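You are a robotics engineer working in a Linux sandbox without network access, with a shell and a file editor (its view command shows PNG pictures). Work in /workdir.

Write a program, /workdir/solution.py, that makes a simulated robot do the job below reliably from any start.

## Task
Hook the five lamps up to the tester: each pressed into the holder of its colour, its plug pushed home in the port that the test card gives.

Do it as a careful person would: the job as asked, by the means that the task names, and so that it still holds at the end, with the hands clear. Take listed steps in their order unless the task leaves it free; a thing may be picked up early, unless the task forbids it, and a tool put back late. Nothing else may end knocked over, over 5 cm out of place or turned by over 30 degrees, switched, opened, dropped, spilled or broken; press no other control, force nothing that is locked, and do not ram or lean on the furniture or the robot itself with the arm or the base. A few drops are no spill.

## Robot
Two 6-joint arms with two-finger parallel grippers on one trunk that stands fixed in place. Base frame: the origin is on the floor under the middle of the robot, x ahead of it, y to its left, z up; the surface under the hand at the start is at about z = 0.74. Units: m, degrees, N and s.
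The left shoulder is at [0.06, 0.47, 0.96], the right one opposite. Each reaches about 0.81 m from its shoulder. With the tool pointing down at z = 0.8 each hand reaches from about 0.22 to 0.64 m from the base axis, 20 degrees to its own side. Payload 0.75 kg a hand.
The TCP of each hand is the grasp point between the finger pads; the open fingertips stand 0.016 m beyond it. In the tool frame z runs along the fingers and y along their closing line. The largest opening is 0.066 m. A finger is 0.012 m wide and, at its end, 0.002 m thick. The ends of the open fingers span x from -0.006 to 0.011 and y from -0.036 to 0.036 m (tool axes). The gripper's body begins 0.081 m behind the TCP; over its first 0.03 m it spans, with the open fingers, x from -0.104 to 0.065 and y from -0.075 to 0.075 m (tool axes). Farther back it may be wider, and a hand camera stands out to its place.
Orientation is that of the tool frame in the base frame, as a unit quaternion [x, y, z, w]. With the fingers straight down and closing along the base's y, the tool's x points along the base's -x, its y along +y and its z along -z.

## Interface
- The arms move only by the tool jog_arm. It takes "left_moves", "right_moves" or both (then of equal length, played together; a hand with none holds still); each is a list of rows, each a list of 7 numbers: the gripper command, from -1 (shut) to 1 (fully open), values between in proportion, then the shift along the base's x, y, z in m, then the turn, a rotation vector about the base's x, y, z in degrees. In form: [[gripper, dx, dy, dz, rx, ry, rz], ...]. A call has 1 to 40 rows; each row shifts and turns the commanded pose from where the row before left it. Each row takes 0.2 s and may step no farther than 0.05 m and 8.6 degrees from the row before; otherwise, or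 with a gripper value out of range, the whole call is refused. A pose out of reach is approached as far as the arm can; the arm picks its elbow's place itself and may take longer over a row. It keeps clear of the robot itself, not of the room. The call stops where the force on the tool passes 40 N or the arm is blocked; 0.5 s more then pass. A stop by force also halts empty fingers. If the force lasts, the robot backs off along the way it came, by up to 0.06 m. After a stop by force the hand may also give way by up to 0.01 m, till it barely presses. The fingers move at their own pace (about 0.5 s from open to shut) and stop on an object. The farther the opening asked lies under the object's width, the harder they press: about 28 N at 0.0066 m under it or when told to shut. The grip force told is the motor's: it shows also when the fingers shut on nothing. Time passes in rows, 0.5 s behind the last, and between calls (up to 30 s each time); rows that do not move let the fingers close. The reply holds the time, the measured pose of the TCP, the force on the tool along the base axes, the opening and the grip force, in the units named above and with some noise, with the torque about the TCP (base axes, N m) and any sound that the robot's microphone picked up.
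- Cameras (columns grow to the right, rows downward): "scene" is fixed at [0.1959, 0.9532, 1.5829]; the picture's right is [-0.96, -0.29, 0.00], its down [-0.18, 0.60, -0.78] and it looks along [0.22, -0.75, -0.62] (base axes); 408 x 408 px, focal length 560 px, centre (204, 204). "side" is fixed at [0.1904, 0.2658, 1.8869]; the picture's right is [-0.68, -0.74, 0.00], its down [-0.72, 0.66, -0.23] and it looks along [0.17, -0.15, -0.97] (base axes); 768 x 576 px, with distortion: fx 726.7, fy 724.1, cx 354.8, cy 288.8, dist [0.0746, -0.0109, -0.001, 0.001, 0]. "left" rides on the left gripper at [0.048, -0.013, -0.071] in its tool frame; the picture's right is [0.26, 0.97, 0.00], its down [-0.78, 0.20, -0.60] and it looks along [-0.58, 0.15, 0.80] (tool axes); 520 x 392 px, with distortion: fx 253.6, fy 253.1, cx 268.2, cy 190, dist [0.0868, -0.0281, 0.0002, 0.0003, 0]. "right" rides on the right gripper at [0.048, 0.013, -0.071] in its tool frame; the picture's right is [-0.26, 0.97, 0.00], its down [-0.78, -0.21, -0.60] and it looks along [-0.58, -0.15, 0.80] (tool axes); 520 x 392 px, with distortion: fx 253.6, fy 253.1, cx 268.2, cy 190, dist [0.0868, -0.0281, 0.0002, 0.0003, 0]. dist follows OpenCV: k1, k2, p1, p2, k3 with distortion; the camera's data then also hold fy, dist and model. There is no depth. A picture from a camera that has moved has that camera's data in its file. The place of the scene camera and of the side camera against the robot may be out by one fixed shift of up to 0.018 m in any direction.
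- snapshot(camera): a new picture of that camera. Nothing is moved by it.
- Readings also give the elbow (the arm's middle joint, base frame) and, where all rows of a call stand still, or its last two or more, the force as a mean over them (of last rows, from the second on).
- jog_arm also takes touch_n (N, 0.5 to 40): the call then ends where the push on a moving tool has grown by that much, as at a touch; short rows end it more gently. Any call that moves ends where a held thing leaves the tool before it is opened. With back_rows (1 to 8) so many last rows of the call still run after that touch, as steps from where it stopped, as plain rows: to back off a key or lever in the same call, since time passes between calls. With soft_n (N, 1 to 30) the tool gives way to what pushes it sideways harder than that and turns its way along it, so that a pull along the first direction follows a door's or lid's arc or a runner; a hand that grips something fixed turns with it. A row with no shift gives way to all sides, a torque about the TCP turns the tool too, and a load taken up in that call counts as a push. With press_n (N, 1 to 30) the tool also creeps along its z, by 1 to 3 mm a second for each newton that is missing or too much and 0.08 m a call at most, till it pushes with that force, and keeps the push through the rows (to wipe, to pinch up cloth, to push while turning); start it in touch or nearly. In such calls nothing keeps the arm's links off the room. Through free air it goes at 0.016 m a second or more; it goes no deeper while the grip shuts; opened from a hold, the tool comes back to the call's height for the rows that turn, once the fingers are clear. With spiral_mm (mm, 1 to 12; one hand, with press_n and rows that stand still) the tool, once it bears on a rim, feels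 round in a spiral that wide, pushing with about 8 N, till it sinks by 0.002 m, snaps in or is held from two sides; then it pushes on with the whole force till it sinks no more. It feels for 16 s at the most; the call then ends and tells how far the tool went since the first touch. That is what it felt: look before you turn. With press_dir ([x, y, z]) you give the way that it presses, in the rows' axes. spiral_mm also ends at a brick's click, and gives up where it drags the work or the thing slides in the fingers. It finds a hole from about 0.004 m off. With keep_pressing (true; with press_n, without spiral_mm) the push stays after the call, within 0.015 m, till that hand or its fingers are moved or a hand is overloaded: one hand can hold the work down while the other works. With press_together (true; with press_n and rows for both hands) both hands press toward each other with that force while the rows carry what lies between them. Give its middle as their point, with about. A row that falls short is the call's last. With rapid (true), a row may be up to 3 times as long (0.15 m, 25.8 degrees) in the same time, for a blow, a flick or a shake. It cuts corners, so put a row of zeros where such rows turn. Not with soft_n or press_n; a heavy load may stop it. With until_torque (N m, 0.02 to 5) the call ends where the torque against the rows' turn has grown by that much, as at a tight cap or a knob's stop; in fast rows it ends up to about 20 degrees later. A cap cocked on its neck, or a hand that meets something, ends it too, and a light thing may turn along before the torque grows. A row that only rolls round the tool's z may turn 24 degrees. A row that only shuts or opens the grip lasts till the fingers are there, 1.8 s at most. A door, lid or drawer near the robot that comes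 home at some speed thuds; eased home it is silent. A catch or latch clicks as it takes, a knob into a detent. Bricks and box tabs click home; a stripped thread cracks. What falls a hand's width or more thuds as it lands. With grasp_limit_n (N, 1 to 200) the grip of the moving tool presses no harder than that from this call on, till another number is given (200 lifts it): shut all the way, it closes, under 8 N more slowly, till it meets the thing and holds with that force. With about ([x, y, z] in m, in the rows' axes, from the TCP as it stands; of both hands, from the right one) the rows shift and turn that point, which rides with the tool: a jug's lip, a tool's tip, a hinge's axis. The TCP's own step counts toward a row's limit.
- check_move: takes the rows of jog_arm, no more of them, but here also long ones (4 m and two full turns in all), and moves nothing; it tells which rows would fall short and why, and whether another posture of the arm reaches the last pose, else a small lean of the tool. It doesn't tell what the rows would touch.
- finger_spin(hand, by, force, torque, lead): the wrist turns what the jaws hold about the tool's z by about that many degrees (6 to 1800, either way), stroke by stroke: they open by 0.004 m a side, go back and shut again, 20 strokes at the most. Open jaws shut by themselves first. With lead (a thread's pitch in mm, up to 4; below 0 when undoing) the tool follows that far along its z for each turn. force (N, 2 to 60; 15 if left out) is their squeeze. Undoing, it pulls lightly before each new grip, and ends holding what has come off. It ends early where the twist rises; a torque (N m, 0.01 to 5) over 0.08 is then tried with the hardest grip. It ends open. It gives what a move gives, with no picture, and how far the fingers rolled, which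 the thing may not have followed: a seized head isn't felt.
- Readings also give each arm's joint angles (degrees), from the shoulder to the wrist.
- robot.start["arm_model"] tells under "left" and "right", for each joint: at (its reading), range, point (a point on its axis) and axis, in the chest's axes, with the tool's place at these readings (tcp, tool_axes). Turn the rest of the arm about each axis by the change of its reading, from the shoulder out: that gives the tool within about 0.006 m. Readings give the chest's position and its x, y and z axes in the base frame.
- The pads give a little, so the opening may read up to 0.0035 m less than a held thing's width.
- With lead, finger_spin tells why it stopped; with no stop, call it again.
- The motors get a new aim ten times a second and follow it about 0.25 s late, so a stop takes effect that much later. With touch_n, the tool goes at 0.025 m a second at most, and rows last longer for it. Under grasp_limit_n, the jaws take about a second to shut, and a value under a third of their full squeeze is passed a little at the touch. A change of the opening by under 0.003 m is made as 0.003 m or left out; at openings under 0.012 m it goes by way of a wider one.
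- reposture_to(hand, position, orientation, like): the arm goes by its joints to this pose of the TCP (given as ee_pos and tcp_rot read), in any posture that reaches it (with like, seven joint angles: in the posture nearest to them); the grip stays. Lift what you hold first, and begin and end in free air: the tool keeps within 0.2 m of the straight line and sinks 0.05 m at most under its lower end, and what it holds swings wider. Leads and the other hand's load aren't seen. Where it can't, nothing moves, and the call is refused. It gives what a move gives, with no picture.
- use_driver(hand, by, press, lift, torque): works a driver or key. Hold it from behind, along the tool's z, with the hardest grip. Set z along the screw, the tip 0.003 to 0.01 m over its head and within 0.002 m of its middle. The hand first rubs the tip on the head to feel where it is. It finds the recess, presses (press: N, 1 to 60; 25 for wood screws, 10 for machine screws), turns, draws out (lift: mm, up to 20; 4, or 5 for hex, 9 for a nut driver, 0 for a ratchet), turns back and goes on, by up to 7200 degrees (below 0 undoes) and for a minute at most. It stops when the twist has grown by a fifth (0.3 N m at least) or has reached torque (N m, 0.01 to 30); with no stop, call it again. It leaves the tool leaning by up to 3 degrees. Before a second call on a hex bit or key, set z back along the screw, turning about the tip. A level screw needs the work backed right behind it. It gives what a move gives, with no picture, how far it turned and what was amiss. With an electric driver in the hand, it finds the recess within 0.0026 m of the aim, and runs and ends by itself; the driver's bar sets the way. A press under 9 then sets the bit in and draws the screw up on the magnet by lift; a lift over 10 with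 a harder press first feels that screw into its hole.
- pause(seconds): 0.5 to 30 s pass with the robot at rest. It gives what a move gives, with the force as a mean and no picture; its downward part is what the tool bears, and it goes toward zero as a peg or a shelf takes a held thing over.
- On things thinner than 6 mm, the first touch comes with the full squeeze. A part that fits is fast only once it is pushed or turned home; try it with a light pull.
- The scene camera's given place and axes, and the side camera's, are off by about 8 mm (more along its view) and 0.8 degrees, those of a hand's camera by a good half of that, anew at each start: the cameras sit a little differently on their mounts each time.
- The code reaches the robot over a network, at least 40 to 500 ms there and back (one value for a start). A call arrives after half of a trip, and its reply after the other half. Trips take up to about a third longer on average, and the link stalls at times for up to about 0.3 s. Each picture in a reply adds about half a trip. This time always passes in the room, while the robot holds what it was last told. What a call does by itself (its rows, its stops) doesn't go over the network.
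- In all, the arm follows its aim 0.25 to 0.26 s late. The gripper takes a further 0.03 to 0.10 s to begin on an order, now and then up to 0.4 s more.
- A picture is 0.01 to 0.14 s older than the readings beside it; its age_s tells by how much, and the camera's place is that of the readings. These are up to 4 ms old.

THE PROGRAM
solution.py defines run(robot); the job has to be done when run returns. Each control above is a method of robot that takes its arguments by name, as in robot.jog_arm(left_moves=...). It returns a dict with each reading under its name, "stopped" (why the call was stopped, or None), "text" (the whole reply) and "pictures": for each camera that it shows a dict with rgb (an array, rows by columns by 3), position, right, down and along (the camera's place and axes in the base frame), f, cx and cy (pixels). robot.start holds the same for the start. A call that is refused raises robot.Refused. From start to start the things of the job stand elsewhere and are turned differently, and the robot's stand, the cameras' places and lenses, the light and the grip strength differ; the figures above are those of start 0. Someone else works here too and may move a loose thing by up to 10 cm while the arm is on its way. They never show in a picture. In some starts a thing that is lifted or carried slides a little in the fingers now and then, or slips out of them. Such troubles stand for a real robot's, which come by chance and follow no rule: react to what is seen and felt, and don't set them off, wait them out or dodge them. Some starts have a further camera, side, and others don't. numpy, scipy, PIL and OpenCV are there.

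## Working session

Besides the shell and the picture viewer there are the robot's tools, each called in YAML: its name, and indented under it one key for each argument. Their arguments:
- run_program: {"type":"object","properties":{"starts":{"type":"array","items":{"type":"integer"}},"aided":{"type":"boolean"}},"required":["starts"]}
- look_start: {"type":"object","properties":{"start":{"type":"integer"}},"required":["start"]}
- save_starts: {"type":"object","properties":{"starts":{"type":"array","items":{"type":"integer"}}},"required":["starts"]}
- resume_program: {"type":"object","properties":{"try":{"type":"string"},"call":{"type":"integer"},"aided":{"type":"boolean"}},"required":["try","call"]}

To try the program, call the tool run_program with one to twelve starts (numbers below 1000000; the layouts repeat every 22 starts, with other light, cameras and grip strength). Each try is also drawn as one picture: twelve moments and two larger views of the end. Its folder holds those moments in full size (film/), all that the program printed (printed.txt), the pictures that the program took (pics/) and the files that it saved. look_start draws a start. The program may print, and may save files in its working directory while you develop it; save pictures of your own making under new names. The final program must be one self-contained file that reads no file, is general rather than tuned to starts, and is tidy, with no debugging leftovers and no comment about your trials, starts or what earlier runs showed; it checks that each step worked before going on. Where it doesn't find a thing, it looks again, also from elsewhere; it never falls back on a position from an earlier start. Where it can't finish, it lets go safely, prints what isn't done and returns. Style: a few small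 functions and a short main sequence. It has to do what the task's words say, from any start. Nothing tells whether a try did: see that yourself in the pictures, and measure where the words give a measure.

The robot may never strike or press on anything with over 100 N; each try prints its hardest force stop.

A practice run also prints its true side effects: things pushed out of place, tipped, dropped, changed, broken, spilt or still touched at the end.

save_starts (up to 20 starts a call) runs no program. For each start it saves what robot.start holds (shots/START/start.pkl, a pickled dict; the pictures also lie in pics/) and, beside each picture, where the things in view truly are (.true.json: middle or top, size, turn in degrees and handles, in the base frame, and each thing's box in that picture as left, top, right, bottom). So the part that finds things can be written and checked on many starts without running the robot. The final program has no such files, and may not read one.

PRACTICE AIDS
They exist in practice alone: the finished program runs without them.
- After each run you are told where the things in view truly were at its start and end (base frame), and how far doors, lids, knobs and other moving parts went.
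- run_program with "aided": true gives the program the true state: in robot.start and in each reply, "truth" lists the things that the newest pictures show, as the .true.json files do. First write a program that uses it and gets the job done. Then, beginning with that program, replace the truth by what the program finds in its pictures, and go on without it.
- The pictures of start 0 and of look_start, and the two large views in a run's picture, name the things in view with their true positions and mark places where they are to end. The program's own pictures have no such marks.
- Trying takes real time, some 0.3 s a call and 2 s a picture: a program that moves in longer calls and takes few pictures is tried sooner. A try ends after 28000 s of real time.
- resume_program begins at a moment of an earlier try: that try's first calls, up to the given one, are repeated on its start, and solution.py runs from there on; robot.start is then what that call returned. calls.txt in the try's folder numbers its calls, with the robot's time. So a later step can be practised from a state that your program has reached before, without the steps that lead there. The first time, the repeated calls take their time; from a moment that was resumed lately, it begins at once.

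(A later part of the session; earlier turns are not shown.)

View /workdir/w/m2.png

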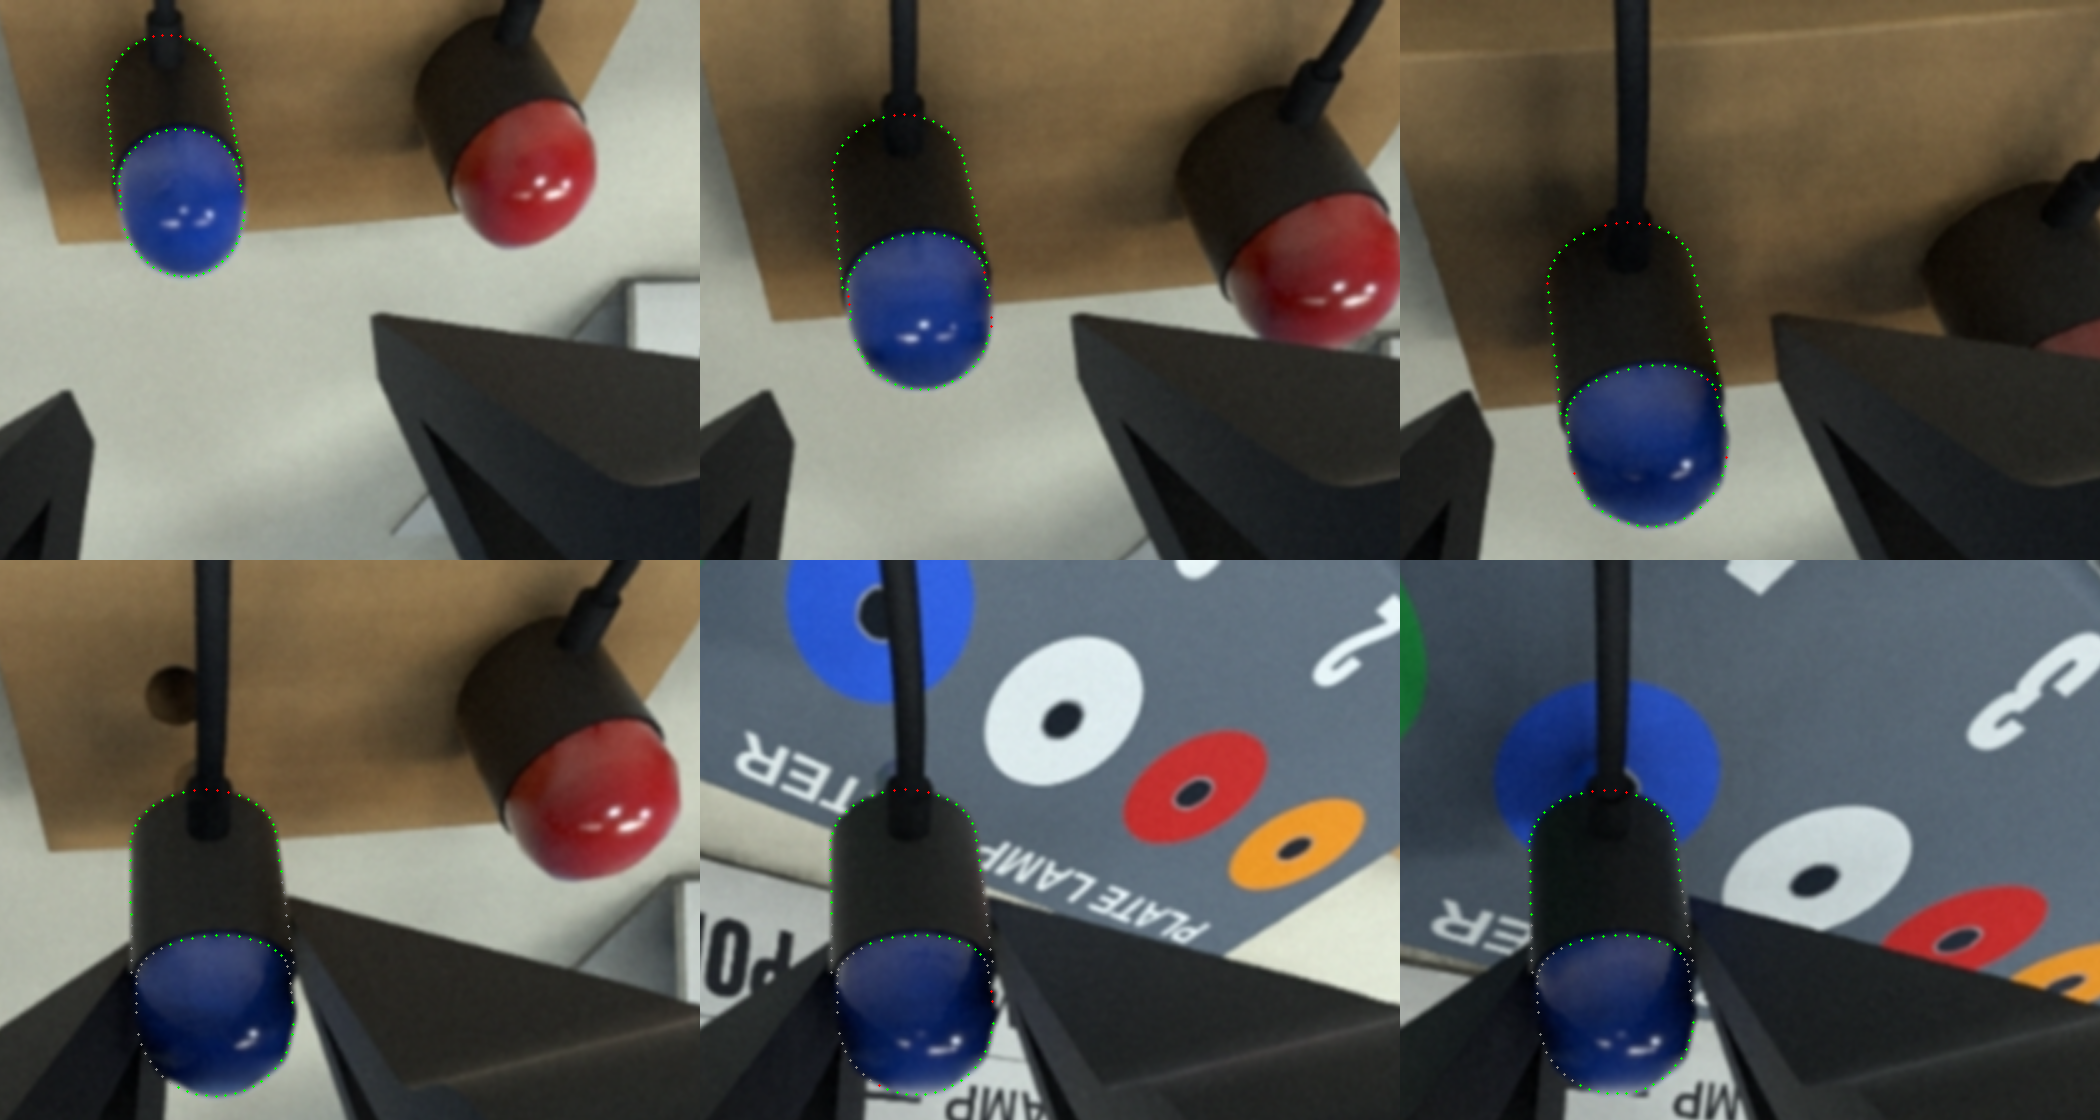

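```bash
cd /workdir; ls; ls w; cat w/core.py
```

```text
pics
runs
shots
solution.py
start0
w
__pycache__
core.py
dev.py
fit0.py
fits.pkl
kin.py
log.txt
m1.png
m19.png
m2.png
m41.png
mont.py
mounts.pkl
shape.py
t10.py
t11.py
t2.py
t3.py
t4.py
t5.py
t6.py
t7.py
t8.py
t9.py
tr.py
v.py
import cv2
import numpy as np
from scipy.spatial.transform import Rotation

X, Y, Z = np.eye(3)
inv = np.linalg.inv
norm = np.linalg.norm
DARK = -np.ones(3)


# ---------------------------------------------------------------- geometry

def pose(p=(0, 0, 0), R=np.eye(3)):
    M = np.eye(4)
    M[:3, :3], M[:3, 3] = R, p
    return M


def turn(axes, *degrees):
    return pose(R=Rotation.from_euler(axes, np.squeeze(degrees), degrees=True).as_matrix())


def nudge(x):
    return pose(x[:3], Rotation.from_rotvec(x[3:]).as_matrix())


def gap(A, B):
    """The shift and the rotation vector (base axes) that lead from pose A to pose B."""
    return np.r_[B[:3, 3] - A[:3, 3], Rotation.from_matrix(B[:3, :3] @ A[:3, :3].T).as_rotvec()]


def place(M, points):
    return np.asarray(points) @ M[:3, :3].T + M[:3, 3]


def unit(v):
    return v / norm(v, axis=-1, keepdims=True)


def heading(v):
    return np.degrees(np.arctan2(v[1], v[0]))


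def leaning(yaw, tilt):
    """A tool that points down, with its tip tilted towards the heading yaw and its camera behind."""
    return turn('ZY', yaw, 180 - tilt)


# ---------------------------------------------------------------- pictures and outlines

def sample(image, uv):
    return cv2.remap(image, uv.astype(np.float32), None, cv2.INTER_LINEAR, borderMode=cv2.BORDER_REPLICATE)


class View:
    """A hand camera's picture with the camera's pose."""

    def __init__(self, picture, camera):
        self.rgb = cv2.GaussianBlur(picture['rgb'].astype(np.float32), (0, 0), 0.7)
        self.camera = camera
        self.f = np.array([picture['f'], picture.get('fy', picture['f'])])
        self.centre = np.array([picture['cx'], picture['cy']])
        self.dist = np.array(picture.get('dist', np.zeros(5)), float)
        self.free = np.ones(self.rgb.shape[:2], np.float32)

    def project(self, points):
        P = place(inv(self.camera), points)
        xy = P[..., :2] / np.maximum(P[..., 2:], 0.005)
        r2 = np.minimum((xy ** 2).sum(-1, keepdims=True), 2.5)
        k1, k2, p1, p2 = self.dist[:4]
        return (xy * (1 + k1 * r2 + k2 * r2 ** 2 + 2 * (xy @ [[p2], [p1]])) + r2 * [p2, p1]) * self.f + self.centre

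    def rays(self, uv):
        K = np.array([[self.f[0], 0, self.centre[0]], [0, self.f[1], self.centre[1]], [0, 0, 1]])
        xy = cv2.undistortPoints(np.reshape(uv, (-1, 1, 2)).astype(float), K, self.dist)[:, 0]
        return unit(np.c_[xy, np.ones(len(xy))] @ self.camera[:3, :3].T)

    def on_level(self, uv, z):
        rays, eye = self.rays(uv), self.camera[:3, 3]
        return eye + rays * (z - eye[2]) / np.minimum(rays[:, 2:], -1e-3)

    def sees(self, uv):
        inside = ((uv > 2) & (uv < np.array(self.free.shape[::-1]) - 3)).all(-1)
        return inside & (sample(self.free, uv.reshape(-1, 1, 2)).reshape(inside.shape) > 0.9)


def edge(points, outward, contrast):
    """Outline samples: place, direction, outward direction, and the colour inside less that outside."""
    points = np.asarray(points, float)
    return np.c_[(points[1:] + points[:-1]) / 2, unit(np.diff(points, axis=0)),
                 np.broadcast_to(outward, (len(points) - 1, 3)), np.tile(unit(np.asarray(contrast, float)), (len(points) - 1, 1))]


def line(a, b, outward, n, contrast):
    return edge(np.linspace(a, b, n + 1), outward, contrast)


def arc(centre, radius, a, b, n, contrast, span=(0, 360), outward=None):
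    t = np.radians(np.linspace(*span, n + 1))
    d = np.outer(np.cos(t), a) + np.outer(np.sin(t), b)
    radius = radius / np.cos((t[1] - t[0]) / 2)
    return edge(centre + radius * d, d[1:] + d[:-1] if outward is None else outward, contrast)


def outline(view, model, M):
    """The samples of a model at pose M, with their pixels, their normals and whether they are in sight."""
    E = model(place(inv(M), view.camera[:3, 3]))
    uv, along, out = (view.project(place(M, E[:, :3] + d)) for d in (0, 1e-4 * E[:, 3:6], 1e-4 * E[:, 6:9]))
    n = unit((along - uv)[:, ::-1] * [1, -1] + 1e-12)
    n *= np.where((n * (out - uv)).sum(1) < 0, -1, 1)[:, None]
    return E, uv, n, view.sees(uv)


def search(view, model, guess, sigma, rounds=(12, 8, 5, 3, 2)):
    """The rough pose, as a nudge of the guess, at which the model's outline shows the most contrast."""
    rng = np.random.default_rng(0)
    x, spread = np.zeros(6), np.diag(sigma ** 2)
    shade = np.log(view.rgb + 15) * 60
    for reach in rounds:
        E, _, n, _ = outline(view, model, guess @ nudge(x))
        xs = rng.multivariate_normal(x, spread, 1000)
        P = E[:, :3] @ Rotation.from_rotvec(xs[:, 3:]).as_matrix().transpose(0, 2, 1) + xs[:, None, :3]
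        uv = view.project(place(guess, P))
        inside = ((uv > 2) & (uv < np.array(view.free.shape[::-1]) - 3)).all(-1) * sample(view.free, uv)
        score = sum(np.clip(((sample(shade, uv - k * n) - sample(shade, uv + k * n)) * E[:, 9:]).sum(2), -20, 80)
                    for k in (reach, reach / 2, reach / 4))
        best = xs[np.argsort(-(score * inside).sum(1))[:40]]
        x, spread = best[:15].mean(0), 1.5 * np.cov(best.T)
    return x


def nearest_edges(view, uv, n, contrast, reach):
    """How far along its normal each sample's edge lies in the picture (pixels), and how strong it is."""
    s = np.arange(-reach - 1, reach + 1.01, 0.5)
    profile = (sample(view.rgb, uv[:, None] + s[:, None] * n[:, None]) * contrast[:, None]).sum(2)
    slope = profile[:, :-2] - profile[:, 2:]
    a, b, c = slope[:, :-2], slope[:, 1:-1], slope[:, 2:]
    merit = np.where((b >= a) & (b > c), np.minimum(b, 40) * np.exp(-0.5 * (s[2:-2] / reach) ** 2), 0)
    k, i = np.arange(len(uv)), merit.argmax(1)
    a, b, c = a[k, i], b[k, i], c[k, i]
    return s[2:-2][i] + 0.25 * (a - c) / np.minimum(a - 2 * b + c, -1e-6), b * (merit.max(1) > 0)


def fit(view, model, guess, sigma, rounds=(12, 8, 5, 3, 2)):
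    """Lays a model's outline on the picture's edges. sigma is the doubt about the guess (m and degrees,
    in its own axes). Gives the pose, and how many samples found their edge of how many in sight."""
    sigma = np.r_[sigma[:3], np.radians(sigma[3:])]
    x = search(view, model, guess, sigma, rounds)
    for reach in (5, 3, 2, 2):
        E, uv, n, seen = outline(view, model, guess @ nudge(x))
        offset, strength = nearest_edges(view, uv, n, E[:, 9:], reach)
        found = uv + offset[:, None] * n
        trust = np.minimum(strength / 25, 1) * (seen & (strength > 5))

        def miss(x):
            return ((view.project(place(guess @ nudge(x), E[:, :3])) - found) * n).sum(1)

        for _ in range(4):
            r = miss(x)
            J = np.stack([(miss(x + d) - r) / 1e-5 for d in 1e-5 * np.eye(6)], 1)
            w = trust / (1 + (5 * r / reach) ** 2)
            x = x - np.linalg.solve(J.T @ (J * w[:, None]) + np.diag(sigma ** -2), J.T @ (w * r) + x / sigma ** 2)
    return guess @ nudge(x), int(((trust > 0) & (abs(miss(x)) < 1.2)).sum()), int(seen.sum())


def finger_model(opening):
    parts = []
    for s in (-1, 1):
        a, b = np.array([0.0085, s * (opening / 2 + 0.0006), 0.018]), np.array([-0.0016, s * (opening / 2 + 0.0003), 0.0172])
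        parts += [line(a, b, [0, -s, 1], 8, DARK), line(a, a + [0.0059, s * 0.0136, -0.03], X, 25, DARK),
                  line(b, b + [-0.018, s * 0.005, -0.05], [-1, -s, 0], 25, DARK)]
    return lambda eye: np.vstack(parts)


PAINT = {'orange': (245, 150, 35), 'red': (200, 40, 40), 'white': (225, 232, 235), 'blue': (40, 90, 215), 'green': (40, 160, 70)}
CASE = np.array([85, 98, 118.])
PITCH = 0.0488


def holder(k):
    return np.array([0.0005, (2 - k) * PITCH, 0])


def port(k):
    return np.array([-0.055, (2 - k) * PITCH, -0.03])


def tester_model(colours):
    parts = [line([-0.0572, -0.125, -0.055], [-0.0572, 0.125, -0.055], [-1, 0, -1], 60, DARK),
             line([0.0545, -0.125, 0], [0.0545, 0.125, 0], [1, 0, 1], 40, DARK)]
    for k, colour in enumerate(colours):
        parts += [arc(holder(k), 0.0184, X, Y, 32, PAINT[colour] - CASE), arc(holder(k), 0.0041, X, Y, 12, DARK)]

    def model(eye):
        ends = [line([-0.05, s * 0.1302, 0], [0.05, s * 0.1302, 0], s * Y, 15, DARK) for s in (-1, 1) if s * eye[1] < 0.12]
        return np.vstack(parts + ends)
    return model


# ---------------------------------------------------------------- arms

class Arm:
    PLAY = np.radians([0.25, 0.75, 0.5])    # how far friction holds the three big joints behind their aim
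    GIVE = np.radians(0.37)                 # and how far they give for each N m

    def __init__(self, robot, side):
        self.robot, self.side = robot, side
        model, used = robot.start['arm_model'][side], [0, 1, 3, 4, 5, 6]
        chest = np.array(robot.start['chest position'])
        self.used, self.zero = used, np.radians(model['at'])[used]
        self.limits = np.radians(model['range'])[used]
        self.points, self.axes = np.array(model['point'])[used] + chest, unit(np.array(model['axis'])[used])
        self.tool = pose(model['tcp'] + chest, Rotation.from_matrix(np.transpose(model['tool_axes'])).as_matrix())
        self.shoulder = self.points[1]
        self.grip = 1.0
        self.note(robot.start)
        self.mount = inv(self.pose) @ self.camera_of(robot.start['pictures'][side])
        self.offset = np.eye(4)

    def note(self, reply):
        get = lambda name: np.array(reply[f'{self.side}_{name}'])
        self.pose = pose(get('ee_pos'), Rotation.from_quat(get('tcp_rot')).as_matrix())
        self.joints, self.force, self.opening = np.radians(get('joint angles'))[self.used], get('ft_force'), float(get('opening'))
        self.reply = reply
        return reply

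    @staticmethod
    def camera_of(picture):
        return pose(picture['position'], Rotation.from_matrix(np.c_[picture['right'], picture['down'], picture['along']]).as_matrix())

    def forward(self, q):
        M, axes, points = np.eye(4), [], []
        for axis, point, R in zip(self.axes, self.points, Rotation.from_rotvec(self.axes * (q - self.zero)[:, None]).as_matrix()):
            axes.append(M[:3, :3] @ axis)
            points.append(place(M, point))
            M = M @ pose(point - R @ point, R)
        M = M @ self.tool
        return M, np.r_[np.cross(axes, M[:3, 3] - np.array(points)).T, np.transpose(axes)]

    def jog(self, rows, **options):
        return self.note(self.robot.jog_arm(**{self.side + '_moves': [[self.grip, *map(float, r)] for r in rows]}, **options))

    def shift(self, step, speed=0.03, **options):
        """Shifts and turns the aim (m and radians, base axes) in even rows."""
        n = int(max(norm(step[:3]) / speed, np.degrees(norm(step[3:])) / 7)) + 1
        for first in range(0, n, 40):
            reply = self.jog([np.r_[step[:3], np.degrees(step[3:])] / n] * min(40, n - first), **options)
        return reply

    def slack(self, step):
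        """What the aim has to move beyond a step, for the joints to overcome their friction."""
        M, J = self.forward(self.joints)
        wish = np.linalg.lstsq(J, step, rcond=None)[0][:3]
        load = (J.T @ np.r_[self.force, np.cross(-0.2 * M[:3, 2], self.force)])[:3] - [0, 0.55, 0.2]
        lag = np.clip(-self.GIVE * load, -self.PLAY, self.PLAY)
        return J[:, :3] @ ((np.sign(wish) * self.PLAY - lag) * np.minimum(abs(wish) / np.radians(0.15), 1))

    def go(self, target, within=0.004, speed=0.03, tries=8):
        """Moves straight to a pose, and corrects until the readings are that near it."""
        for i in range(tries):
            step = gap(self.pose, target)
            if norm(step[:3]) < within and np.degrees(norm(step[3:])) < 0.5 + 400 * within:
                return True
            if self.shift(step + (self.slack(step) if norm(step[:3]) < 0.06 else 0), speed)['stopped']:
                return False
        return False

    def set_opening(self, opening):
        self.grip = float(np.clip(opening / 0.033 - 1, -1, 1))
        self.jog([np.zeros(6)])

    def look(self):
        picture = self.robot.snapshot(camera=self.side)['pictures'][self.side]
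        return self.view_of(picture)

    def view_of(self, picture):
        view = View(picture, self.camera_of(picture) @ self.offset)
        view.tool = self.camera_of(picture) @ inv(self.mount)
        mask = np.ones(view.free.shape, np.uint8)
        for s in (-1, 1):
            y = self.opening / 2 - 0.001
            hull = np.array([[0.010, y, 0.019], [-0.003, y, 0.019], [-0.022, y + 0.005, -0.035], [-0.03, y + 0.005, -0.07],
                             [0.0, y + 0.04, -0.05], [0.022, y + 0.036, -0.04], [0.026, y + 0.03, -0.03], [0.017, y + 0.016, -0.012]]) * [1, s, 1]
            cv2.fillConvexPoly(mask, cv2.convexHull(view.project(place(view.tool, hull)).astype(np.int32)), 0)
        view.free = mask.astype(np.float32)
        return view

    def calibrate(self, picture):
        """Finds where the camera truly sits on the gripper, from where the fingers show."""
        view = View(picture, self.camera_of(picture))
        fingers, hits, _ = fit(view, finger_model(self.opening), view.camera, np.zeros(6)) if 0 else (None, 0, 0)
        tool = view.camera @ inv(self.mount)
        pivot = pose(self.mount[:3, 3])
        model = finger_model(self.opening)
        fingers, hits, _ = fit(view, lambda eye: model(eye) - np.r_[self.mount[:3, 3], np.zeros(9)], tool @ pivot, [0.005] * 3 + [0.25] * 3)
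        self.offset = inv(self.mount) @ inv(fingers @ inv(pivot)) @ view.camera
        return hits
```

```bash
cd /workdir; cat w/dev.py; echo -----; cat solution.py; echo -----; cat w/t11.py; echo -----; cat w/v.py; echo ----; cat w/shape.py; echo ----; cat w/kin.py; echo ---; cat w/tr.py; ls runs
```

```text
import sys, pickle
sys.path.insert(0,'/workdir/w')
from core import *
np.set_printoptions(precision=4,suppress=True,linewidth=200)
LOG=open('log.txt','w')
def say(*a): print(*a,file=LOG,flush=True)
def draw(view,model,M,im=None,z=1):
    if im is None: im=cv2.resize(np.clip(view.rgb,0,255).astype(np.uint8)[...,::-1],None,fx=z,fy=z,interpolation=cv2.INTER_CUBIC).copy()
    E,uv,n,seen=outline(view,model,M); off,st=nearest_edges(view,uv,n,E[:,9:],2)
    for p,s,o,t in zip(uv,seen,off,st):
        cv2.circle(im,tuple(np.clip((p+.5)*z-.5,-99,9999).round().astype(int).tolist()),1,(128,128,128) if not s else (0,255,0) if abs(o)<1.2 and t>5 else (0,0,255),-1)
    return im
def truth(robot_reply): return {t['name']:t for t in robot_reply.get('truth',[])}
-----
import sys; sys.path.insert(0,'/workdir/w')
from dev import *
def run(robot):
    A={h:Arm(robot,h) for h in ('left','right')}
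    for h,a in A.items(): say(h,a.calibrate(robot.start['pictures'][h]),(a.mount@a.offset)[:3,3]-a.mount[:3,3])
    V=[]
    def look(a,tag):
        r=robot.snapshot(camera=a.side); v=a.view_of(r['pictures'][a.side]); v.raw=r['pictures'][a.side]['rgb']; V.append((tag,v,truth(r),a.opening)); return v
    def go(a,M,within=0.004,**k):
        t=a.reply['time']; ok=a.go(M,within,**k); say('go',ok,round(a.reply['time']-t,1),(gap(a.pose,M)[:3]*1000).round(1),np.degrees(gap(a.pose,M)[3:]).round(1),a.force,a.reply['stopped'])
    L,R=A['left'],A['right']
    go(L,pose([0.3,0.4,1.0])@leaning(0,0))
    W=pose([0.504,-0.041,0.795])@turn('Z',-12); tm=tester_model(list(PAINT))
    go(R,pose([0.45,-0.13,0.92])@leaning(10,10)); v=look(R,'tester'); Ws,h,n=fit(v,tm,W,[.02]*3+[3]*3); say(h,n,gap(W,Ws))
    lamp=place(Ws@inv(W),[0.536,-0.327,0.762])
    G=pose(lamp+[0,0,0.027])@leaning(15,25)
    go(R,pose([0,0,0.09])@G); look(R,'above')
    R.set_opening(0.045)
    go(R,pose([0,0,0.045])@G,0.001); look(R,'hover')
    go(R,pose([0,0,0.02])@G,0.001); look(R,'hover2')
    go(R,G,0.001); look(R,'around')
    R.set_opening(0); say(R.reply['text']); look(R,'held')
    go(R,pose([0,0,0.025])@G,speed=0.01); look(R,'lift'); say(R.opening)
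    go(R,pose([-0.06,0,0.09])@G); look(R,'lift2')
    H=Ws@pose(holder(3)+[0,0,0.027])@leaning(45,25)
    go(R,pose([0,0,0.07])@H); look(R,'over'); 
    go(R,pose([0,0,0.035])@H,0.001); look(R,'over2');
    go(R,pose([0,0,0.02])@H,0.001); look(R,'over3'); robot.snapshot(camera='side')
    pickle.dump(V,open('views.pkl','wb'))
-----
from shape import *
TABLE=np.array([190,185,165.])
def lamp(colour,g):
    hb,rd,top=g; r=0.0105; zc=top-rd; paint=np.array(PAINT[colour],float); tint=paint-TABLE if colour=='white' else paint-paint.mean()
    def model(eye):
        a=unit(eye*[1,1,0]); b=np.cross(Z,a); half=np.degrees(np.arccos(min(r/norm(eye[:2]),1)))
        parts=[arc(0*Z,r,a,b,20,DARK,(-half,half),a-Z),arc(hb*Z,rd,a,b,20,paint,(-half,half),a-Z)]
        for s in(-1,1):
            d=a*np.cos(np.radians(half))+s*b*np.sin(np.radians(half))
            parts+=[line(r*d,r*d+hb*Z,d,12,DARK),line(rd*d+hb*Z,rd*d+zc*Z,d,4,tint)]
        e=eye-zc*Z; k=rd/norm(e)
        parts.append(arc(zc*Z+k*k*e,rd*np.sqrt(1-k*k),np.cross(unit(e),b),b,24,tint,(-85,85)))
        return np.vstack(parts)
    return model
V=pickle.load(open('../runs/006_start19/views.pkl','rb'))
it=[]
for i in (2,3,4): it+=[(V[i][1],pose([0.5426,-0.3283,0.762]),'blue'),(V[i][1],pose([0.5426,-0.2733,0.762]),'red')][:2 if i<4 else 1]
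G=leaning(15,25); held=inv(G)@pose([0,0,-0.027])
for i in range(5,11): it.append((V[i][1],V[i][1].tool@held,'blue'))
g,Ms=learn(it,lamp,[0.02,0.0098,0.038],[.005]*3+[2,2,.1])
for (v,M0,c),M in zip(it,Ms): print(c,M[:3,3]*1000,np.degrees(M[:3,2])[:2].round(1),(inv(v.tool)@M)[:3,3]*1000,np.degrees((inv(v.tool@held)@M)[:2,2]).round(1))
mont([draw(v,lamp(c,g),M,z=2.5)[0:560,450:1150] for (v,_,c),M in list(zip(it,Ms))[::2]],3,'m2.png')
-----
import sys; sys.path.insert(0,'/workdir/w')
import pickle,cv2,numpy as np
from mont import mont
V=pickle.load(open(sys.argv[1]+'/views.pkl','rb')); sc=float(sys.argv[2]); cols=int(sys.argv[3])
idx=[int(a) for a in sys.argv[4:]] or range(len(V))
g=lambda im:(255*(im/255.)**.75).astype(np.uint8)
mont([cv2.resize(g(V[i][1].raw[...,::-1]),None,fx=sc,fy=sc,interpolation=cv2.INTER_AREA if sc<1 else cv2.INTER_CUBIC) for i in idx],cols,'/workdir/w/m2.png',[f'{i} {V[i][0]}' for i in idx])
----
import sys; sys.path.insert(0,'/workdir/w')
from dev import *
from mont import mont
from scipy.optimize import least_squares
def learn(items,factory,g0,sigma,rounds=3):
    """items: (view,M,colour)"""
    g=np.array(g0,float); Ms=[M for v,M,c in items]
    for rnd in range(rounds):
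        O=[]
        for i,(v,M,c) in enumerate(items):
            m=factory(c,g); Ms[i],h,n=fit(v,m,M,sigma)
            E,uv,nn,seen=outline(v,m,Ms[i]); off,st=nearest_edges(v,uv,nn,E[:,9:],3); ok=seen&(st>6)
            O.append((uv+off[:,None]*nn,nn,ok,np.minimum(st/25,1)/(1+off**2)))
        def rr(g):
            o=[]
            for (v,M0,c),M,(tg,nn,ok,w) in zip(items,Ms,O):
                E=factory(c,g)(place(inv(M),v.camera[:3,3])); s=np.r_[sigma[:3],np.radians(sigma[3:])]
                f=lambda x:np.r_[(((v.project(place(M@nudge(x),E[:,:3]))-tg)*nn).sum(1)*np.sqrt(w))[ok],x/s]
                r=f(np.zeros(6)); J=np.stack([(f(e*1e-5)-r)/1e-5 for e in np.eye(6)],1); o.append(r-J@np.linalg.lstsq(J,r,rcond=None)[0])
            return np.concatenate(o+[(g-g0)/0.003])
        r=least_squares(rr,g,x_scale=1e-3); g=r.x; print((g*1000).round(2),r.fun.std().round(3))
    return g,Ms
----
import numpy as np
from scipy.spatial.transform import Rotation as Ro
def tool(yaw,tilt,roll=0):
    """yaw: heading of the lean; tilt: lean from straight down; roll about heading"""
    return Ro.from_euler('ZXY',[yaw,roll,180-tilt],degrees=True).as_matrix()
SH={'left':np.array([0.06,0.47,0.96]),'right':np.array([0.06,-0.47,0.96])}
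def wrist_dist(h,p,R): return np.linalg.norm(p-0.2*R[:,2]-SH[h])
def cam_pose(pic): return np.c_[pic['right'],pic['down'],pic['along']], np.array(pic['position'])
def Kd(pic): return np.array([[pic['f'],0,pic['cx']],[0,pic.get('fy',pic['f']),pic['cy']],[0,0,1.]]), np.array(pic.get('dist',np.zeros(5)),float)
class Chain:
    def __init__(s,m):
        k=[0,1,3,4,5,6]
        s.k=k; s.q0=np.radians(np.array(m['at'])[k]); s.pt=np.array(m['point'])[k]+[0,0,0.96]; s.ax=np.array(m['axis'])[k]
        s.ax/=np.linalg.norm(s.ax,axis=1)[:,None]
        s.p=np.array(m['tcp'])+[0,0,0.96]; s.R=Ro.from_matrix(np.array(m['tool_axes']).T).as_matrix(); s.lim=np.radians(np.array(m['range'])[k])
    def fk(s,q):
        R=np.eye(3); t=np.zeros(3); A=[];P=[]
        for a,p,d in zip(s.ax,s.pt,q-s.q0):
            A.append(R@a); P.append(R@p+t)
            Rj=Ro.from_rotvec(a*d).as_matrix(); t=t+R@(p-Rj@p); R=R@Rj
        p=R@s.p+t; A=np.array(A); P=np.array(P)
        return p,R@s.R,np.r_[np.cross(A,p-P).T,A.T]
    def ik(s,p,R,q):
        for i in range(30):
            p1,R1,J=s.fk(q); e=np.r_[p-p1,Ro.from_matrix(R@R1.T).as_rotvec()]
            q=q+np.linalg.solve(J.T@J+1e-6*np.eye(6),J.T@e)
            if abs(e).max()<1e-7: break
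        return q
---
import json,glob,pickle,numpy as np
def truth(s):
    T={}
    for f in glob.glob(f'shots/{s}/pics/*.true.json'):
        for t in json.load(open(f))['things']: T[t['name']]=t
    return T
if __name__=='__main__':
  names=set()
  for s in range(24):
    T=truth(s); names|=set(T)
    d=pickle.load(open(f'shots/{s}/start.pkl','rb'))
    o=f'{s:2d} '
    for c in ['white','green','orange','red','blue']:
        l=T.get(c+' plate lamp'); p=T.get(c+' lamp plug')
        o+=c[0]+' '+(f"{l['centre'][0]:.3f},{l['centre'][1]:.3f},{l['yaw']:.0f}" if l else '-')+' | '+(f"{p['centre'][0]:.3f},{p['centre'][1]:.3f},{p['yaw']:.0f} " if p else '- ')
    print(o, l and l['centre'][2], np.round(d['left_ee_pos'],2), np.round(d['right_ee_pos'],2), d['chest position'][2], 'side' in d['pictures'])
  print(names)
003_start0
004_start19
004_start41
005_start19
005_start3
006_start19
```

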